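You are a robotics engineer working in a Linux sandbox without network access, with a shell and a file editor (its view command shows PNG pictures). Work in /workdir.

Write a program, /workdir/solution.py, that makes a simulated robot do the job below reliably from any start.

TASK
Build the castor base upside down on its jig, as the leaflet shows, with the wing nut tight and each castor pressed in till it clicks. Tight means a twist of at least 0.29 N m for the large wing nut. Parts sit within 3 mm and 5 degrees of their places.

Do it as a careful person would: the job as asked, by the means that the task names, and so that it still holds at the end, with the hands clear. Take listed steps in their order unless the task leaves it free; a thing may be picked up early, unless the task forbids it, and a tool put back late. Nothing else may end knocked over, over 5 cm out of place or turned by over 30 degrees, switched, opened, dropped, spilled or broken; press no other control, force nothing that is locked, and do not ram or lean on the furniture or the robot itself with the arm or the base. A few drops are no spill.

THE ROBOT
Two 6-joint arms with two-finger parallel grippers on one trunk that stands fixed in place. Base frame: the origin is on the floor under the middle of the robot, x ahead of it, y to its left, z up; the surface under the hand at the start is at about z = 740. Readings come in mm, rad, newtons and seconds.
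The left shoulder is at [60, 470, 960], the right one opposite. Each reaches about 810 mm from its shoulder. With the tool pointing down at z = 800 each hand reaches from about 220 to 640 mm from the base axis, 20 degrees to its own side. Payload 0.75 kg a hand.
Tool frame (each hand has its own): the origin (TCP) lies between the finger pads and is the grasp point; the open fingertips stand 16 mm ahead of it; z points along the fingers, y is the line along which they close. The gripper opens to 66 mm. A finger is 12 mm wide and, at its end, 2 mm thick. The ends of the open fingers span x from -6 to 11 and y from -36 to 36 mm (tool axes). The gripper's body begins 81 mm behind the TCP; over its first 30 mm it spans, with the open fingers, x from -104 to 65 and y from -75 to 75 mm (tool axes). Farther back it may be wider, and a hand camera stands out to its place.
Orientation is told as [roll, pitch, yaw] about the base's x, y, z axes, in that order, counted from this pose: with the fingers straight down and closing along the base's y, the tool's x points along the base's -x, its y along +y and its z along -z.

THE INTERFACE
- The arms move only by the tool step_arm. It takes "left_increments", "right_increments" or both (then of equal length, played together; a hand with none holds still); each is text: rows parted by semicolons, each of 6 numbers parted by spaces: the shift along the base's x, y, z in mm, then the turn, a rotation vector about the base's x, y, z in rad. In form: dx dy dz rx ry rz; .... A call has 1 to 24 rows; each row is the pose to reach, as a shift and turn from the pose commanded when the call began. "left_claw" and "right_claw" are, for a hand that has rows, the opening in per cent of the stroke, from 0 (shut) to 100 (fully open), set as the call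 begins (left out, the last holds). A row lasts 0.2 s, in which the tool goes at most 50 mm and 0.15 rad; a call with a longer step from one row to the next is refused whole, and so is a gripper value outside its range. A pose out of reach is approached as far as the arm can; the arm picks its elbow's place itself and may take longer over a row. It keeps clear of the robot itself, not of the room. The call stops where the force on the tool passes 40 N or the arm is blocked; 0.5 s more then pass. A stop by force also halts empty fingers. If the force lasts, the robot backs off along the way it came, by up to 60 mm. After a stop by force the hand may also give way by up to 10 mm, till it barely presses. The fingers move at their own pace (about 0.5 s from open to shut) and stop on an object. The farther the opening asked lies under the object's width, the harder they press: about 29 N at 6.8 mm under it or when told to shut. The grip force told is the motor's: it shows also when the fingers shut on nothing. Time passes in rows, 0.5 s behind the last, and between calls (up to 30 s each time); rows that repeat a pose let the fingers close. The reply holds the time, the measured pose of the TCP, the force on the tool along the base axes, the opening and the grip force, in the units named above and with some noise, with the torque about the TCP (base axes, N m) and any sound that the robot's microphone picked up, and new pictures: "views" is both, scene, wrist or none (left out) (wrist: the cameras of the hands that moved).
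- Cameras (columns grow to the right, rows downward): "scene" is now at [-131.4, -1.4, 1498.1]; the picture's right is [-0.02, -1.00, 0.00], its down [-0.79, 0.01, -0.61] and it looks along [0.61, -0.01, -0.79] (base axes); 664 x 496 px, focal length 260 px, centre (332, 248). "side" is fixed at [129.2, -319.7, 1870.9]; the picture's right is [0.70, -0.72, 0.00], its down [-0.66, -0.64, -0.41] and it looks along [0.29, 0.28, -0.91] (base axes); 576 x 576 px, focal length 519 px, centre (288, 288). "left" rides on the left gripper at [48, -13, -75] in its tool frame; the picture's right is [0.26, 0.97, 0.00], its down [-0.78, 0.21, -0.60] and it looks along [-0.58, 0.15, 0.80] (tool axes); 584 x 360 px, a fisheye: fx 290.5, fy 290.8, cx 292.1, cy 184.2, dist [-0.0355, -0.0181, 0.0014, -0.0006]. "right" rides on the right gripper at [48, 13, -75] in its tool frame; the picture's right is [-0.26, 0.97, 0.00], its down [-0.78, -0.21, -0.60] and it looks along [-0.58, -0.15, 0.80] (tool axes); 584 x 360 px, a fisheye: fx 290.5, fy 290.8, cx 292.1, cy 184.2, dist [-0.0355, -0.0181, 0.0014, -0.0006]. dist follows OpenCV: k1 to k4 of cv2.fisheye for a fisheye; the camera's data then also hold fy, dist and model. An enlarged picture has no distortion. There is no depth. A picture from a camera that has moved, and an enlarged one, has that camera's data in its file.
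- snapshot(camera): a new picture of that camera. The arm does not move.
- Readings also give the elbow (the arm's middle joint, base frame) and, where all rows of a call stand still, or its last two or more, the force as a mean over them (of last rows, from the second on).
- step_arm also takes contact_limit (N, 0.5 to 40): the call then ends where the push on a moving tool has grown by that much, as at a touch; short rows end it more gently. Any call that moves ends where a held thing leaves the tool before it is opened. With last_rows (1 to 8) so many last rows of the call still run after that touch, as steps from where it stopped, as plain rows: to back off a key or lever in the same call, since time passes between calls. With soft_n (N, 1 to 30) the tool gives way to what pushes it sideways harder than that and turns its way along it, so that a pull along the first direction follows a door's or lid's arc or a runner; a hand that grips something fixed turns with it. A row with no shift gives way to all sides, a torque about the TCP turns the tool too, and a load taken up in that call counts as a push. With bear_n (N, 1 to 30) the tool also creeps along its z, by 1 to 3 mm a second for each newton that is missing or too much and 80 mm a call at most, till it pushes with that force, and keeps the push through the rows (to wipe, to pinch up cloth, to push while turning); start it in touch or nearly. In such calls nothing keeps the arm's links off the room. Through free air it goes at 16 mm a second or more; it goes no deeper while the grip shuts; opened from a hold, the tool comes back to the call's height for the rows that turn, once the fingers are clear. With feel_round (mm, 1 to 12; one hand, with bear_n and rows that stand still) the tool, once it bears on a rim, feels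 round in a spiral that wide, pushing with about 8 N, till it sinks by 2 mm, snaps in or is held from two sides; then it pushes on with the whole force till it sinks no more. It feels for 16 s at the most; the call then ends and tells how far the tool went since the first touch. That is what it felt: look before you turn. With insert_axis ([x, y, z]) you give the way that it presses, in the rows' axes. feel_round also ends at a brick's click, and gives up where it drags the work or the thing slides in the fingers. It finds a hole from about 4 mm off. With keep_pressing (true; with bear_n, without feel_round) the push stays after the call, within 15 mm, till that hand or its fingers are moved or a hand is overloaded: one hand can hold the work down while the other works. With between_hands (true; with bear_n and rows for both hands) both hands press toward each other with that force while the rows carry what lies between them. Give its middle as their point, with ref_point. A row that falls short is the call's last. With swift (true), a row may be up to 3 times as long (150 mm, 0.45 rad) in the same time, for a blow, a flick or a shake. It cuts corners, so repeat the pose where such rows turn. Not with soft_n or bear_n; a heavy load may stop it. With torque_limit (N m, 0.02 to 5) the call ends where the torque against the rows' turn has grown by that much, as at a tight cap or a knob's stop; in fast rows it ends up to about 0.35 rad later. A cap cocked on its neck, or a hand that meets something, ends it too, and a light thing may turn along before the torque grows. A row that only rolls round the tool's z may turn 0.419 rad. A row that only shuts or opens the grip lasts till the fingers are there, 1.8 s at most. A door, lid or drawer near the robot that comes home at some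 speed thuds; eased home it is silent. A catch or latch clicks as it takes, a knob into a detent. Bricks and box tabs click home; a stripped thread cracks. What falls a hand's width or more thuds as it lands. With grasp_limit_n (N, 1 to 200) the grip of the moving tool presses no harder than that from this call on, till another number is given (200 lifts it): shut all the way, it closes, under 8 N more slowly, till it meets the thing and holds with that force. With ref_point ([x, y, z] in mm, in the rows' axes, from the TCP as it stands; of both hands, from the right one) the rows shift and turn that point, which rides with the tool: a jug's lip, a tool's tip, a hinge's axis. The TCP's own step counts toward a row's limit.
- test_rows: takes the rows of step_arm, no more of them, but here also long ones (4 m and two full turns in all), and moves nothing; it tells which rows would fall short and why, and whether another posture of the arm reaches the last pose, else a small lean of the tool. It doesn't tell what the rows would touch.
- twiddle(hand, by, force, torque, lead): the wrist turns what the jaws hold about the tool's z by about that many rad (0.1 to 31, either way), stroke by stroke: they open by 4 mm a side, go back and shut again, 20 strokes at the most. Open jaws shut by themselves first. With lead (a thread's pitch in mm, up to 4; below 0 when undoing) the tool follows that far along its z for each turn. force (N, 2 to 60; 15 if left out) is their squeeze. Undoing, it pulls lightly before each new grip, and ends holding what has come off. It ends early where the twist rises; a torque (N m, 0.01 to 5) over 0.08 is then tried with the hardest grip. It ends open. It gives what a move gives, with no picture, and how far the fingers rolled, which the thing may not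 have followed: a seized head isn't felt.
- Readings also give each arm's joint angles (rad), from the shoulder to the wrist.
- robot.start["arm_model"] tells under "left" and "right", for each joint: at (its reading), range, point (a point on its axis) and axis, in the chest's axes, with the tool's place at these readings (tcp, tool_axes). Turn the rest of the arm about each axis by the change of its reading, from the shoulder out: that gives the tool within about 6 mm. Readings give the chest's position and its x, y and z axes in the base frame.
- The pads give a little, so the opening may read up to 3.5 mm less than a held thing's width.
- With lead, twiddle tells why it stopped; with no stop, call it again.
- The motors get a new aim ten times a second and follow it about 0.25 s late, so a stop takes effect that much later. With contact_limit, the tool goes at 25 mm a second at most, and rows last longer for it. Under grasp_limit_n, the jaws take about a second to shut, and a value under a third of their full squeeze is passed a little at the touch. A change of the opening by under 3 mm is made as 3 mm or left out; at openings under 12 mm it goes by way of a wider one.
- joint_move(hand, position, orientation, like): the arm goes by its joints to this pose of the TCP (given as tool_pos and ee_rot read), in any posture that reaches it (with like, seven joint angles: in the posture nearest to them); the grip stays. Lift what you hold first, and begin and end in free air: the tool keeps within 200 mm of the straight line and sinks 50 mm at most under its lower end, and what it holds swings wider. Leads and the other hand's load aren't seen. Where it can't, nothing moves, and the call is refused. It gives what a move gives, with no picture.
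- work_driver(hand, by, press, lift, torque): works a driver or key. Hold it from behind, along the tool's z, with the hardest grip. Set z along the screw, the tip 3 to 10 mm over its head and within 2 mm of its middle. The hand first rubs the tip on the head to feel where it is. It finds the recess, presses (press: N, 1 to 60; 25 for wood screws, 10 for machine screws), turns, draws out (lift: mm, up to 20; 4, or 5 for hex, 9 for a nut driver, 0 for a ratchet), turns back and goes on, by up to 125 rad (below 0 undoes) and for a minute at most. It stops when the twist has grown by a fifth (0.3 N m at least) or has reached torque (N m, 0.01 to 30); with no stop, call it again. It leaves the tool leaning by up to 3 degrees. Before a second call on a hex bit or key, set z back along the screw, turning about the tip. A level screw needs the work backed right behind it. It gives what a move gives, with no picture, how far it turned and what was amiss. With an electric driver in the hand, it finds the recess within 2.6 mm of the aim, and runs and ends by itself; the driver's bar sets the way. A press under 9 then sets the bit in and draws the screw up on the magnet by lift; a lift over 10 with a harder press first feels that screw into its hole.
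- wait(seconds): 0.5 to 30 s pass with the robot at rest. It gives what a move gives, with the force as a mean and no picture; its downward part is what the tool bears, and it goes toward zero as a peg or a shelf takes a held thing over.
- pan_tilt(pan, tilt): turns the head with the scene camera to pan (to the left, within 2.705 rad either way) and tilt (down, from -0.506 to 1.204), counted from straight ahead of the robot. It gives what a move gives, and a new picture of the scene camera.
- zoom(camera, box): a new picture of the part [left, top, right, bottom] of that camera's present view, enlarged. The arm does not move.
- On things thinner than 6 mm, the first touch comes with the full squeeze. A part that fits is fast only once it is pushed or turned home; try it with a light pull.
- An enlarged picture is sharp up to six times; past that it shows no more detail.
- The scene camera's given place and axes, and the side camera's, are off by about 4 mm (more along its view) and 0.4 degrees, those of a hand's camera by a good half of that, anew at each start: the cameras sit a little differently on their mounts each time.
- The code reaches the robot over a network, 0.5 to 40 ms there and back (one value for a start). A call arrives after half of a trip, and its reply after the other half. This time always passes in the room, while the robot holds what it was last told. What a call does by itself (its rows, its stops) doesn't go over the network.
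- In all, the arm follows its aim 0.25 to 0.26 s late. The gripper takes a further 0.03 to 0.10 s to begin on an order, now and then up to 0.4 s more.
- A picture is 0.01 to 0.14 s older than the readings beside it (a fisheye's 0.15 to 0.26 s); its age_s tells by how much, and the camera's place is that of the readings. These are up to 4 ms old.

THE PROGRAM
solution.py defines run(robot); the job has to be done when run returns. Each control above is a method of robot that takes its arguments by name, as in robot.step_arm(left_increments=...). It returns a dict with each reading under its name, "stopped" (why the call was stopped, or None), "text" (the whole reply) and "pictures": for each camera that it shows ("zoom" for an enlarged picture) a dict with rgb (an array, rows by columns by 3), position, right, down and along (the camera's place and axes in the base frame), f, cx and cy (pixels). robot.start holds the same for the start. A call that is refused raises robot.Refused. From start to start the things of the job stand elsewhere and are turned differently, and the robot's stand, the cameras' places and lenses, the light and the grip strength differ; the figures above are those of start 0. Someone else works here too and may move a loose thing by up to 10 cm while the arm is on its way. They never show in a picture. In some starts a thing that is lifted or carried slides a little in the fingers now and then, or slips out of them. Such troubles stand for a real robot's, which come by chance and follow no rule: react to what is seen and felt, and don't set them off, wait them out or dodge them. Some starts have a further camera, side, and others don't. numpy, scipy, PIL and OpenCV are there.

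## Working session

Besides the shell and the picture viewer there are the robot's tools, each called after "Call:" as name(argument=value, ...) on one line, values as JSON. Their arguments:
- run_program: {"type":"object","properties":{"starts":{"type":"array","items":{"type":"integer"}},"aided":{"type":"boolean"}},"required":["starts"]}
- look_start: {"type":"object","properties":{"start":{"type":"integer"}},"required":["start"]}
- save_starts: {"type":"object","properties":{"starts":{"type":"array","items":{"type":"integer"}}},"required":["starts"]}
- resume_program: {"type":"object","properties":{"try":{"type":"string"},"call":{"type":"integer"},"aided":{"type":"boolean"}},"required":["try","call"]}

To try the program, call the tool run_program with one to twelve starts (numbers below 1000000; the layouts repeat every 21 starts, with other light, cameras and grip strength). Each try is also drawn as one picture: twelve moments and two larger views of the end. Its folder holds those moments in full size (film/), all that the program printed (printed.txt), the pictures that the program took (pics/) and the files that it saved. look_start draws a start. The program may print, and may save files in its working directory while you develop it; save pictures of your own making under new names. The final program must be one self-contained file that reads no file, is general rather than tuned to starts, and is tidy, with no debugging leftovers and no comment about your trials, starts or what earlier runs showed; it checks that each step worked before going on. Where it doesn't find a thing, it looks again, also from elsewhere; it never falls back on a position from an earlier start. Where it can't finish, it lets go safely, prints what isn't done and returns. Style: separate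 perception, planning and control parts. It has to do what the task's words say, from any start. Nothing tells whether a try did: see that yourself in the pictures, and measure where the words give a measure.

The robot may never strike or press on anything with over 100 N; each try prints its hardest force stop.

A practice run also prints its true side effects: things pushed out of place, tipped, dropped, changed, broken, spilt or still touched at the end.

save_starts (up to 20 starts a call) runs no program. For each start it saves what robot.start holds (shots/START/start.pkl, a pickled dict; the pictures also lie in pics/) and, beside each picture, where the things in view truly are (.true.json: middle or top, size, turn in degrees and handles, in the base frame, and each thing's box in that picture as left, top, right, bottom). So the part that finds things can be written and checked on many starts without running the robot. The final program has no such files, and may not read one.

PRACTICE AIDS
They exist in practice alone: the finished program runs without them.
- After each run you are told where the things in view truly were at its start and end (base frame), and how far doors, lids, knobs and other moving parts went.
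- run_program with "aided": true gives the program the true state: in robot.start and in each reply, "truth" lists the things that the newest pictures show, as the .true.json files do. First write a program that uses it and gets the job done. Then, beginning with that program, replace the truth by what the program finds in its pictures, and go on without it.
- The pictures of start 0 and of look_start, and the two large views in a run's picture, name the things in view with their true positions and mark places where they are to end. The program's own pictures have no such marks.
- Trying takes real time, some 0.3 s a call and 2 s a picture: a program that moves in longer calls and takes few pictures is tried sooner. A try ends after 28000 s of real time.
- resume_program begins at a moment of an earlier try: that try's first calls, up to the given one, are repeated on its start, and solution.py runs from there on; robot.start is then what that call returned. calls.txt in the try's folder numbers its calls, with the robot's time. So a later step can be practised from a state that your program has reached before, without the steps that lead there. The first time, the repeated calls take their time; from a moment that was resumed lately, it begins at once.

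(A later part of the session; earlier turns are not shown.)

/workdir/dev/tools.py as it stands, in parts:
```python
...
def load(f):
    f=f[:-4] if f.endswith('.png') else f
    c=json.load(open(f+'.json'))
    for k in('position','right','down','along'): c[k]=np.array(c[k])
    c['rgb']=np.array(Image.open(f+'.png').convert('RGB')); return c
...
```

Call:
run_program(starts=[10,11,12,13,14,15,16,17,18,19])

```text
start 10: the program ran to its end; ended at 7 s after 11 calls; force stops 0; side effects: none; picture: runs/025_start10/film.png
truly, at the start (base frame, mm): stool leg middle [331.0, 325.0, 760.0], turned 130.0 degrees; castor bush middle [448.0, -584.0, 752.0], turned -101.0 degrees; stool leg middle [320.0, 123.0, 760.0], turned -109.0 degrees; castor bush middle [457.0, -304.0, 752.0], turned 174.0 degrees; stool leg middle [441.0, 267.0, 760.0], turned 87.0 degrees; castor bush middle [312.0, -286.0, 752.0], turned 173.0 degrees; stool leg middle [537.0, 274.0, 760.0], turned 64.0 degrees; castor bush middle [653.0, -498.0, 752.0], turned -38.0 degrees; stool leg middle [719.0, 234.0, 760.0], turned 36.0 degrees; castor bush middle [749.0, -429.0, 752.0], turned 73.0 degrees; clamp disc middle [647.0, -321.0, 748.0], turned -177.0 degrees; clamp washer middle [330.0, -350.0, 763.0], turned -90.0 degrees; stool castor middle [372.0, -581.0, 761.0], turned -140.0 degrees; stool castor middle [690.0, -435.0, 761.0], turned -30.0 degrees; stool castor middle [518.0, -347.0, 761.0], turned -32.0 degrees; stool castor middle [592.0, -477.0, 761.0], turned -120.0 degrees
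truly, at the end (base frame, mm): stool leg middle [331.0, 325.0, 760.0], turned 130.0 degrees; castor bush middle [448.0, -584.0, 752.0], turned -101.0 degrees; stool leg middle [320.0, 123.0, 760.0], turned -109.0 degrees; castor bush middle [457.0, -304.0, 752.0], turned 174.0 degrees; stool leg middle [441.0, 267.0, 760.0], turned 87.0 degrees; castor bush middle [312.0, -286.0, 752.0], turned 173.0 degrees; stool leg middle [537.0, 274.0, 760.0], turned 64.0 degrees; castor bush middle [653.0, -498.0, 752.0], turned -38.0 degrees; stool leg middle [719.0, 234.0, 760.0], turned 36.0 degrees; castor bush middle [749.0, -429.0, 752.0], turned 73.0 degrees; clamp disc middle [647.0, -321.0, 748.0], turned -177.0 degrees; clamp washer middle [330.0, -350.0, 763.0], turned -90.0 degrees; stool castor middle [372.0, -581.0, 761.0], turned -140.0 degrees; stool castor middle [690.0, -435.0, 761.0], turned -30.0 degrees; stool castor middle [518.0, -347.0, 761.0], turned -32.0 degrees; stool castor middle [592.0, -477.0, 761.0], turned -120.0 degrees

start 11: the program ran to its end; ended at 7 s after 11 calls; force stops 0; side effects: none; picture: runs/025_start11/film.png
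truly, at the start (base frame, mm): stool leg middle [402.0, 80.0, 760.0], turned -168.0 degrees; castor bush middle [492.0, -608.0, 752.0], turned -152.0 degrees; stool leg middle [341.0, 278.0, 760.0], turned 128.0 degrees; castor bush middle [663.0, -288.0, 752.0], turned -48.0 degrees; stool leg middle [449.0, 232.0, 760.0], turned 91.0 degrees; castor bush middle [351.0, -170.0, 764.0], turned 88.0 degrees; stool leg middle [543.0, 238.0, 760.0], turned 91.0 degrees; castor bush middle [513.0, -664.0, 752.0], turned -106.0 degrees; stool leg middle [702.0, 269.0, 760.0], turned 114.0 degrees; castor bush middle [503.0, -268.0, 764.0], turned 165.0 degrees; clamp disc middle [729.0, -463.0, 748.0], turned 77.0 degrees; clamp washer middle [330.0, -400.0, 763.0], turned -90.0 degrees; stool castor middle [407.0, -401.0, 761.0], turned 40.0 degrees; stool castor middle [550.0, -431.0, 761.0], turned 124.0 degrees; stool castor middle [614.0, -491.0, 761.0], turned 139.0 degrees; stool castor middle [744.0, -412.0, 751.0], turned 95.0 degrees
truly, at the end (base frame, mm): stool leg middle [402.0, 80.0, 760.0], turned -168.0 degrees; castor bush middle [492.0, -608.0, 752.0], turned -152.0 degrees; stool leg middle [341.0, 278.0, 760.0], turned 128.0 degrees; castor bush middle [663.0, -288.0, 752.0], turned -48.0 degrees; stool leg middle [449.0, 232.0, 760.0], turned 91.0 degrees; castor bush middle [351.0, -170.0, 764.0], turned 88.0 degrees; stool leg middle [543.0, 238.0, 760.0], turned 91.0 degrees; castor bush middle [513.0, -664.0, 752.0], turned -106.0 degrees; stool leg middle [702.0, 269.0, 760.0], turned 114.0 degrees; castor bush middle [503.0, -268.0, 764.0], turned 165.0 degrees; clamp disc middle [729.0, -463.0, 748.0], turned 77.0 degrees; clamp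 washer middle [330.0, -400.0, 763.0], turned -90.0 degrees; stool castor middle [407.0, -401.0, 761.0], turned 40.0 degrees; stool castor middle [550.0, -431.0, 761.0], turned 124.0 degrees; stool castor middle [614.0, -491.0, 761.0], turned 139.0 degrees; stool castor middle [744.0, -412.0, 751.0], turned 95.0 degrees

start 12: the program ran to its end; ended at 7 s after 11 calls; force stops 0; side effects: none; picture: runs/025_start12/film.png
truly, at the start (base frame, mm): stool leg middle [321.0, 208.0, 760.0], turned 93.0 degrees; castor bush middle [442.0, -213.0, 764.0], turned -161.0 degrees; stool leg middle [381.0, 272.0, 760.0], turned 93.0 degrees; castor bush middle [400.0, -585.0, 752.0], turned 61.0 degrees; stool leg middle [438.0, 250.0, 760.0], turned 90.0 degrees; castor bush middle [476.0, -346.0, 752.0], turned 150.0 degrees; stool leg middle [515.0, 275.0, 760.0], turned -96.0 degrees; castor bush middle [620.0, -136.0, 764.0], turned 93.0 degrees; stool leg middle [688.0, 281.0, 760.0], turned -147.0 degrees; castor bush middle [356.0, -269.0, 752.0], turned 21.0 degrees; clamp disc middle [665.0, -350.0, 748.0], turned -90.0 degrees; clamp washer middle [330.0, -350.0, 763.0], turned -90.0 degrees; stool castor middle [459.0, -474.0, 751.0], turned -169.0 degrees; stool castor middle [573.0, -353.0, 761.0], turned -86.0 degrees; stool castor middle [638.0, -578.0, 761.0], turned -126.0 degrees; stool castor middle [394.0, -350.0, 761.0], turned -64.0 degrees
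truly, at the end (base frame, mm): stool leg middle [321.0, 208.0, 760.0], turned 93.0 degrees; castor bush middle [442.0, -213.0, 764.0], turned -161.0 degrees; stool leg middle [381.0, 272.0, 760.0], turned 93.0 degrees; castor bush middle [400.0, -585.0, 752.0], turned 61.0 degrees; stool leg middle [438.0, 250.0, 760.0], turned 90.0 degrees; castor bush middle [476.0, -346.0, 752.0], turned 150.0 degrees; stool leg middle [515.0, 275.0, 760.0], turned -96.0 degrees; castor bush middle [620.0, -136.0, 764.0], turned 93.0 degrees; stool leg middle [688.0, 281.0, 760.0], turned -147.0 degrees; castor bush middle [356.0, -269.0, 752.0], turned 21.0 degrees; clamp disc middle [665.0, -350.0, 748.0], turned -90.0 degrees; clamp washer middle [330.0, -350.0, 763.0], turned -90.0 degrees; stool castor middle [459.0, -474.0, 751.0], turned -169.0 degrees; stool castor middle [573.0, -353.0, 761.0], turned -86.0 degrees; stool castor middle [638.0, -578.0, 761.0], turned -126.0 degrees; stool castor middle [394.0, -350.0, 761.0], turned -64.0 degrees

start 13: the program ran to its end; ended at 7 s after 11 calls; force stops 0; side effects: none; picture: runs/025_start13/film.png
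truly, at the start (base frame, mm): stool leg middle [325.0, 244.0, 760.0], turned 94.0 degrees; castor bush middle [594.0, -236.0, 752.0], turned -46.0 degrees; stool leg middle [407.0, 321.0, 760.0], turned 92.0 degrees; castor bush middle [334.0, -176.0, 752.0], turned -80.0 degrees; stool leg middle [497.0, 343.0, 760.0], turned 85.0 degrees; castor bush middle [726.0, -467.0, 752.0], turned -83.0 degrees; stool leg middle [572.0, 383.0, 760.0], turned 93.0 degrees; castor bush middle [328.0, -331.0, 752.0], turned 38.0 degrees; stool leg middle [697.0, 372.0, 760.0], turned 133.0 degrees; castor bush middle [680.0, -510.0, 752.0], turned 150.0 degrees; clamp disc middle [714.0, -294.0, 748.0], turned -65.0 degrees; clamp washer middle [380.0, -250.0, 763.0], turned -90.0 degrees; stool castor middle [435.0, -498.0, 761.0], turned -131.0 degrees; stool castor middle [755.0, -367.0, 761.0], turned 48.0 degrees; stool castor middle [606.0, -517.0, 761.0], turned -163.0 degrees; stool castor middle [693.0, -347.0, 761.0], turned -70.0 degrees
truly, at the end (base frame, mm): stool leg middle [325.0, 244.0, 760.0], turned 94.0 degrees; castor bush middle [594.0, -236.0, 752.0], turned -46.0 degrees; stool leg middle [407.0, 321.0, 760.0], turned 92.0 degrees; castor bush middle [334.0, -176.0, 752.0], turned -80.0 degrees; stool leg middle [497.0, 343.0, 760.0], turned 85.0 degrees; castor bush middle [726.0, -467.0, 752.0], turned -83.0 degrees; stool leg middle [572.0, 383.0, 760.0], turned 93.0 degrees; castor bush middle [328.0, -331.0, 752.0], turned 38.0 degrees; stool leg middle [697.0, 372.0, 760.0], turned 133.0 degrees; castor bush middle [680.0, -510.0, 752.0], turned 150.0 degrees; clamp disc middle [714.0, -294.0, 748.0], turned -65.0 degrees; clamp washer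 middle [380.0, -250.0, 763.0], turned -90.0 degrees; stool castor middle [435.0, -498.0, 761.0], turned -131.0 degrees; stool castor middle [755.0, -367.0, 761.0], turned 48.0 degrees; stool castor middle [606.0, -517.0, 761.0], turned -163.0 degrees; stool castor middle [693.0, -347.0, 761.0], turned -70.0 degrees

start 14: the program ran to its end; ended at 7 s after 11 calls; force stops 0; side effects: none; picture: runs/025_start14/film.png
truly, at the start (base frame, mm): stool leg middle [381.0, 132.0, 760.0], turned 6.0 degrees; castor bush middle [365.0, -60.0, 764.0], turned -174.0 degrees; stool leg middle [345.0, 299.0, 760.0], turned 106.0 degrees; castor bush middle [399.0, -353.0, 752.0], turned 137.0 degrees; stool leg middle [432.0, 298.0, 760.0], turned 87.0 degrees; castor bush middle [498.0, -204.0, 764.0], turned 36.0 degrees; stool leg middle [499.0, 294.0, 760.0], turned 88.0 degrees; castor bush middle [288.0, -401.0, 750.0], turned -100.0 degrees; stool leg middle [674.0, 299.0, 760.0], turned -150.0 degrees; castor bush middle [275.0, -468.0, 752.0], turned 58.0 degrees; clamp disc middle [668.0, -410.0, 748.0], turned -75.0 degrees; clamp washer middle [330.0, -350.0, 763.0], turned -90.0 degrees; stool castor middle [368.0, -284.0, 761.0], turned 4.0 degrees; stool castor middle [563.0, -392.0, 761.0], turned 172.0 degrees; stool castor middle [494.0, -330.0, 761.0], turned -62.0 degrees; stool castor middle [779.0, -562.0, 763.0], turned -45.0 degrees
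truly, at the end (base frame, mm): stool leg middle [381.0, 132.0, 760.0], turned 6.0 degrees; castor bush middle [365.0, -60.0, 764.0], turned -174.0 degrees; stool leg middle [345.0, 299.0, 760.0], turned 106.0 degrees; castor bush middle [399.0, -353.0, 752.0], turned 137.0 degrees; stool leg middle [432.0, 298.0, 760.0], turned 87.0 degrees; castor bush middle [498.0, -204.0, 764.0], turned 36.0 degrees; stool leg middle [499.0, 294.0, 760.0], turned 88.0 degrees; castor bush middle [288.0, -401.0, 750.0], turned -100.0 degrees; stool leg middle [674.0, 299.0, 760.0], turned -150.0 degrees; castor bush middle [275.0, -468.0, 752.0], turned 58.0 degrees; clamp disc middle [668.0, -410.0, 748.0], turned -75.0 degrees; clamp washer middle [330.0, -350.0, 763.0], turned -90.0 degrees; stool castor middle [368.0, -284.0, 761.0], turned 4.0 degrees; stool castor middle [563.0, -392.0, 761.0], turned 172.0 degrees; stool castor middle [494.0, -330.0, 761.0], turned -62.0 degrees; stool castor middle [779.0, -562.0, 763.0], turned -45.0 degrees

start 15: the program ran to its end; ended at 7 s after 11 calls; force stops 0; side effects: none; picture: runs/025_start15/film.png
truly, at the start (base frame, mm): stool leg middle [341.0, 237.0, 760.0], turned 28.0 degrees; castor bush middle [267.0, -207.0, 752.0], turned -6.0 degrees; stool leg middle [679.0, 289.0, 760.0], turned 102.0 degrees; castor bush middle [486.0, 108.0, 764.0], turned 17.0 degrees; stool leg middle [429.0, 424.0, 760.0], turned 93.0 degrees; castor bush middle [312.0, -491.0, 752.0], turned -47.0 degrees; stool leg middle [310.0, 498.0, 760.0], turned 79.0 degrees; castor bush middle [576.0, -87.0, 764.0], turned 68.0 degrees; stool leg middle [556.0, 347.0, 760.0], turned -78.0 degrees; castor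 bush middle [460.0, -364.0, 752.0], turned -34.0 degrees; clamp disc middle [656.0, -201.0, 748.0], turned -80.0 degrees; clamp washer middle [330.0, -250.0, 763.0], turned -90.0 degrees; stool castor middle [288.0, -109.0, 761.0], turned -37.0 degrees; stool castor middle [689.0, -428.0, 761.0], turned 122.0 degrees; stool castor middle [582.0, -220.0, 761.0], turned -88.0 degrees; stool castor middle [690.0, -357.0, 761.0], turned 130.0 degrees
truly, at the end (base frame, mm): stool leg middle [341.0, 237.0, 760.0], turned 28.0 degrees; castor bush middle [267.0, -207.0, 752.0], turned -6.0 degrees; stool leg middle [679.0, 289.0, 760.0], turned 102.0 degrees; castor bush middle [486.0, 108.0, 764.0], turned 17.0 degrees; stool leg middle [429.0, 424.0, 760.0], turned 93.0 degrees; castor bush middle [312.0, -491.0, 752.0], turned -47.0 degrees; stool leg middle [310.0, 498.0, 760.0], turned 79.0 degrees; castor bush middle [576.0, -87.0, 764.0], turned 68.0 degrees; stool leg middle [556.0, 347.0, 760.0], turned -78.0 degrees; castor bush middle [460.0, -364.0, 752.0], turned -34.0 degrees; clamp disc middle [656.0, -201.0, 748.0], turned -80.0 degrees; clamp washer middle [330.0, -250.0, 763.0], turned -90.0 degrees; stool castor middle [288.0, -109.0, 761.0], turned -37.0 degrees; stool castor middle [689.0, -428.0, 761.0], turned 122.0 degrees; stool castor middle [582.0, -220.0, 761.0], turned -88.0 degrees; stool castor middle [690.0, -357.0, 761.0], turned 130.0 degrees

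start 16: the program ran to its end; ended at 7 s after 11 calls; force stops 0; side effects: none; picture: runs/025_start16/film.png
truly, at the start (base frame, mm): stool leg middle [312.0, 422.0, 760.0], turned 100.0 degrees; castor bush middle [459.0, -182.0, 764.0], turned 56.0 degrees; stool leg middle [383.0, 312.0, 760.0], turned -90.0 degrees; castor bush middle [576.0, -537.0, 752.0], turned 102.0 degrees; stool leg middle [444.0, 342.0, 760.0], turned 92.0 degrees; castor bush middle [372.0, -59.0, 764.0], turned 139.0 degrees; stool leg middle [504.0, 363.0, 760.0], turned 87.0 degrees; castor bush middle [557.0, -153.0, 764.0], turned 140.0 degrees; stool leg middle [670.0, 282.0, 760.0], turned 73.0 degrees; castor bush middle [637.0, -244.0, 752.0], turned 46.0 degrees; clamp disc middle [678.0, -375.0, 748.0], turned 143.0 degrees; clamp washer middle [330.0, -300.0, 763.0], turned -90.0 degrees; stool castor middle [299.0, -206.0, 761.0], turned 58.0 degrees; stool castor middle [291.0, -343.0, 761.0], turned -33.0 degrees; stool castor middle [420.0, -303.0, 761.0], turned -17.0 degrees; stool castor middle [631.0, -390.0, 751.0], turned -106.0 degrees
truly, at the end (base frame, mm): stool leg middle [312.0, 422.0, 760.0], turned 100.0 degrees; castor bush middle [459.0, -182.0, 764.0], turned 56.0 degrees; stool leg middle [383.0, 312.0, 760.0], turned -90.0 degrees; castor bush middle [576.0, -537.0, 752.0], turned 102.0 degrees; stool leg middle [444.0, 342.0, 760.0], turned 92.0 degrees; castor bush middle [372.0, -59.0, 764.0], turned 139.0 degrees; stool leg middle [504.0, 363.0, 760.0], turned 87.0 degrees; castor bush middle [557.0, -153.0, 764.0], turned 140.0 degrees; stool leg middle [670.0, 282.0, 760.0], turned 73.0 degrees; castor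 bush middle [637.0, -244.0, 752.0], turned 46.0 degrees; clamp disc middle [678.0, -375.0, 748.0], turned 143.0 degrees; clamp washer middle [330.0, -300.0, 763.0], turned -90.0 degrees; stool castor middle [299.0, -206.0, 761.0], turned 58.0 degrees; stool castor middle [291.0, -343.0, 761.0], turned -33.0 degrees; stool castor middle [420.0, -303.0, 761.0], turned -17.0 degrees; stool castor middle [631.0, -390.0, 751.0], turned -106.0 degrees

start 17: the program ran to its end; ended at 7 s after 11 calls; force stops 0; side effects: none; picture: runs/025_start17/film.png
truly, at the start (base frame, mm): stool leg middle [318.0, 367.0, 760.0], turned 95.0 degrees; castor bush middle [459.0, -315.0, 752.0], turned 64.0 degrees; stool leg middle [387.0, 270.0, 760.0], turned 90.0 degrees; castor bush middle [280.0, -418.0, 752.0], turned 133.0 degrees; stool leg middle [509.0, 288.0, 760.0], turned 98.0 degrees; castor bush middle [506.0, -374.0, 752.0], turned -57.0 degrees; stool leg middle [346.0, 130.0, 760.0], turned -176.0 degrees; castor bush middle [604.0, -177.0, 764.0], turned 2.0 degrees; stool leg middle [647.0, 256.0, 760.0], turned -45.0 degrees; castor bush middle [403.0, -474.0, 752.0], turned -165.0 degrees; clamp disc middle [698.0, -399.0, 748.0], turned 66.0 degrees; clamp washer middle [330.0, -350.0, 763.0], turned -90.0 degrees; stool castor middle [471.0, -584.0, 761.0], turned -144.0 degrees; stool castor middle [372.0, -288.0, 761.0], turned 53.0 degrees; stool castor middle [647.0, -463.0, 761.0], turned -163.0 degrees; stool castor middle [664.0, -600.0, 761.0], turned -88.0 degrees
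truly, at the end (base frame, mm): stool leg middle [318.0, 367.0, 760.0], turned 95.0 degrees; castor bush middle [459.0, -315.0, 752.0], turned 64.0 degrees; stool leg middle [387.0, 270.0, 760.0], turned 90.0 degrees; castor bush middle [280.0, -418.0, 752.0], turned 133.0 degrees; stool leg middle [509.0, 288.0, 760.0], turned 98.0 degrees; castor bush middle [506.0, -374.0, 752.0], turned -57.0 degrees; stool leg middle [346.0, 130.0, 760.0], turned -176.0 degrees; castor bush middle [604.0, -177.0, 764.0], turned 2.0 degrees; stool leg middle [647.0, 256.0, 760.0], turned -45.0 degrees; castor bush middle [403.0, -474.0, 752.0], turned -165.0 degrees; clamp disc middle [698.0, -399.0, 748.0], turned 66.0 degrees; clamp washer middle [330.0, -350.0, 763.0], turned -90.0 degrees; stool castor middle [471.0, -584.0, 761.0], turned -144.0 degrees; stool castor middle [372.0, -288.0, 761.0], turned 53.0 degrees; stool castor middle [647.0, -463.0, 761.0], turned -163.0 degrees; stool castor middle [664.0, -600.0, 761.0], turned -88.0 degrees

start 18: the program ran to its end; ended at 7 s after 11 calls; force stops 0; side effects: none; picture: runs/025_start18/film.png
truly, at the start (base frame, mm): stool leg middle [353.0, 192.0, 760.0], turned -80.0 degrees; castor bush middle [658.0, -382.0, 752.0], turned 154.0 degrees; stool leg middle [395.0, 400.0, 760.0], turned -74.0 degrees; castor bush middle [726.0, -456.0, 752.0], turned -127.0 degrees; stool leg middle [496.0, 298.0, 760.0], turned 101.0 degrees; castor bush middle [438.0, -327.0, 752.0], turned 59.0 degrees; stool leg middle [596.0, 295.0, 760.0], turned 97.0 degrees; castor bush middle [653.0, -526.0, 752.0], turned -53.0 degrees; stool leg middle [735.0, 336.0, 760.0], turned 52.0 degrees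; castor bush middle [624.0, -311.0, 752.0], turned 176.0 degrees; clamp disc middle [745.0, -325.0, 748.0], turned -92.0 degrees; clamp washer middle [380.0, -300.0, 763.0], turned -90.0 degrees; stool castor middle [576.0, -535.0, 761.0], turned 156.0 degrees; stool castor middle [310.0, -215.0, 761.0], turned 27.0 degrees; stool castor middle [336.0, -431.0, 761.0], turned -156.0 degrees; stool castor middle [418.0, -534.0, 761.0], turned 72.0 degrees
truly, at the end (base frame, mm): stool leg middle [353.0, 192.0, 760.0], turned -80.0 degrees; castor bush middle [658.0, -382.0, 752.0], turned 154.0 degrees; stool leg middle [395.0, 400.0, 760.0], turned -74.0 degrees; castor bush middle [726.0, -456.0, 752.0], turned -127.0 degrees; stool leg middle [496.0, 298.0, 760.0], turned 101.0 degrees; castor bush middle [438.0, -327.0, 752.0], turned 59.0 degrees; stool leg middle [596.0, 295.0, 760.0], turned 97.0 degrees; castor bush middle [653.0, -526.0, 752.0], turned -53.0 degrees; stool leg middle [735.0, 336.0, 760.0], turned 52.0 degrees; castor bush middle [624.0, -311.0, 752.0], turned 176.0 degrees; clamp disc middle [745.0, -325.0, 748.0], turned -92.0 degrees; clamp washer middle [380.0, -300.0, 763.0], turned -90.0 degrees; stool castor middle [576.0, -535.0, 761.0], turned 156.0 degrees; stool castor middle [310.0, -215.0, 761.0], turned 27.0 degrees; stool castor middle [336.0, -431.0, 761.0], turned -156.0 degrees; stool castor middle [418.0, -534.0, 761.0], turned 72.0 degrees

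start 19: the program ran to its end; ended at 7 s after 11 calls; force stops 0; side effects: none; picture: runs/025_start19/film.png
truly, at the start (base frame, mm): stool leg middle [294.0, 294.0, 760.0], turned 97.0 degrees; castor bush middle [268.0, -29.0, 752.0], turned 19.0 degrees; stool leg middle [361.0, 306.0, 760.0], turned 93.0 degrees; castor bush middle [385.0, -365.0, 752.0], turned 123.0 degrees; stool leg middle [449.0, 314.0, 760.0], turned 89.0 degrees; castor bush middle [284.0, -309.0, 752.0], turned 13.0 degrees; stool leg middle [547.0, 365.0, 760.0], turned 89.0 degrees; castor bush middle [405.0, -512.0, 752.0], turned -81.0 degrees; stool leg middle [638.0, 251.0, 760.0], turned -70.0 degrees; castor bush middle [380.0, -67.0, 764.0], turned -179.0 degrees; clamp disc middle [655.0, -260.0, 748.0], turned 167.0 degrees; clamp washer middle [330.0, -250.0, 763.0], turned -90.0 degrees; stool castor middle [284.0, -415.0, 761.0], turned -17.0 degrees; stool castor middle [614.0, -512.0, 761.0], turned -125.0 degrees; stool castor middle [427.0, -328.0, 759.0], turned 98.0 degrees; stool castor middle [318.0, -201.0, 761.0], turned -126.0 degrees
truly, at the end (base frame, mm): stool leg middle [294.0, 294.0, 760.0], turned 97.0 degrees; castor bush middle [268.0, -29.0, 752.0], turned 19.0 degrees; stool leg middle [361.0, 306.0, 760.0], turned 93.0 degrees; castor bush middle [385.0, -365.0, 752.0], turned 123.0 degrees; stool leg middle [449.0, 314.0, 760.0], turned 89.0 degrees; castor bush middle [284.0, -309.0, 752.0], turned 13.0 degrees; stool leg middle [547.0, 365.0, 760.0], turned 89.0 degrees; castor bush middle [405.0, -512.0, 752.0], turned -81.0 degrees; stool leg middle [638.0, 251.0, 760.0], turned -70.0 degrees; castor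 bush middle [380.0, -67.0, 764.0], turned -179.0 degrees; clamp disc middle [655.0, -260.0, 748.0], turned 167.0 degrees; clamp washer middle [330.0, -250.0, 763.0], turned -90.0 degrees; stool castor middle [284.0, -415.0, 761.0], turned -17.0 degrees; stool castor middle [614.0, -512.0, 761.0], turned -125.0 degrees; stool castor middle [427.0, -328.0, 759.0], turned 98.0 degrees; stool castor middle [318.0, -201.0, 761.0], turned -126.0 degrees
```

```bash
cd /workdir
cat > dev/mosaic.py <<'EOF'
from lib import *
def stitch(pictures,f=1500.):
    boxes=np.array([[-p['cx']/p['f'],-p['cy']/p['f'],(p['rgb'].shape[1]-p['cx'])/p['f'],(p['rgb'].shape[0]-p['cy'])/p['f']] for p in pictures])*f
    lo,hi=boxes[:,:2].min(0),boxes[:,2:].max(0); size=(hi-lo).astype(int); rgb=np.zeros((size[1],size[0],3),np.uint8)
    for p,b in zip(pictures,boxes):
        s=f/p['f']; M=np.c_[np.eye(2)*s,b[:2]-lo+(s-1)/2]
        cv2.warpAffine(p['rgb'],M,tuple(size),rgb,cv2.INTER_LINEAR,cv2.BORDER_TRANSPARENT)
    return dict(pictures[0],rgb=rgb,f=f,cx=-lo[0],cy=-lo[1])
def mosaic(n):
    if n<10: return stitch([load(f'/workdir/runs/003_start{n}/pics/{k:03d}_zoom') for k in(8,10,11,13,12,14,9)])
    return stitch([load(f) for f in sorted(glob.glob(f'/workdir/runs/025_start{n}/pics/*_zoom.png'))])
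if __name__=='__main__':
    for n in range(20):
        m=mosaic(n); cv2.imwrite(f'/workdir/viz/m{n}.png',m['rgb'][...,::-1]); print(n,m['rgb'].shape,end=' ')
EOF
python3 dev/mosaic.py; python3 - <<'EOF'
import cv2,numpy as np
ims=[cv2.imread(f'/workdir/viz/m{n}.png') for n in(11,12,16,19)]
ims=[cv2.resize(i[:, i.shape[1]-1300:],(1000,620)) for i in ims]
cv2.imwrite('/workdir/viz/a.png',np.vstack([np.hstack(ims[:2]),np.hstack(ims[2:])]))
EOF
```

```text
0 (1617, 2164, 3) 1 (1617, 2165, 3) 2 (1617, 2165, 3) 3 (1617, 2165, 3) 4 (1617, 2165, 3) 5 (1617, 2165, 3) 6 (1617, 2165, 3) 7 (1617, 2165, 3) 8 (1617, 2165, 3) 9 (1617, 2165, 3) 10 (784, 2534, 3) 11 (789, 2553, 3) 12 (783, 2533, 3) 13 (785, 2533, 3) 14 (787, 2537, 3) 15 (785, 2533, 3) 16 (784, 2533, 3) 17 (783, 2532, 3) 18 (783, 2533, 3) 19 (784, 2532, 3) 
```

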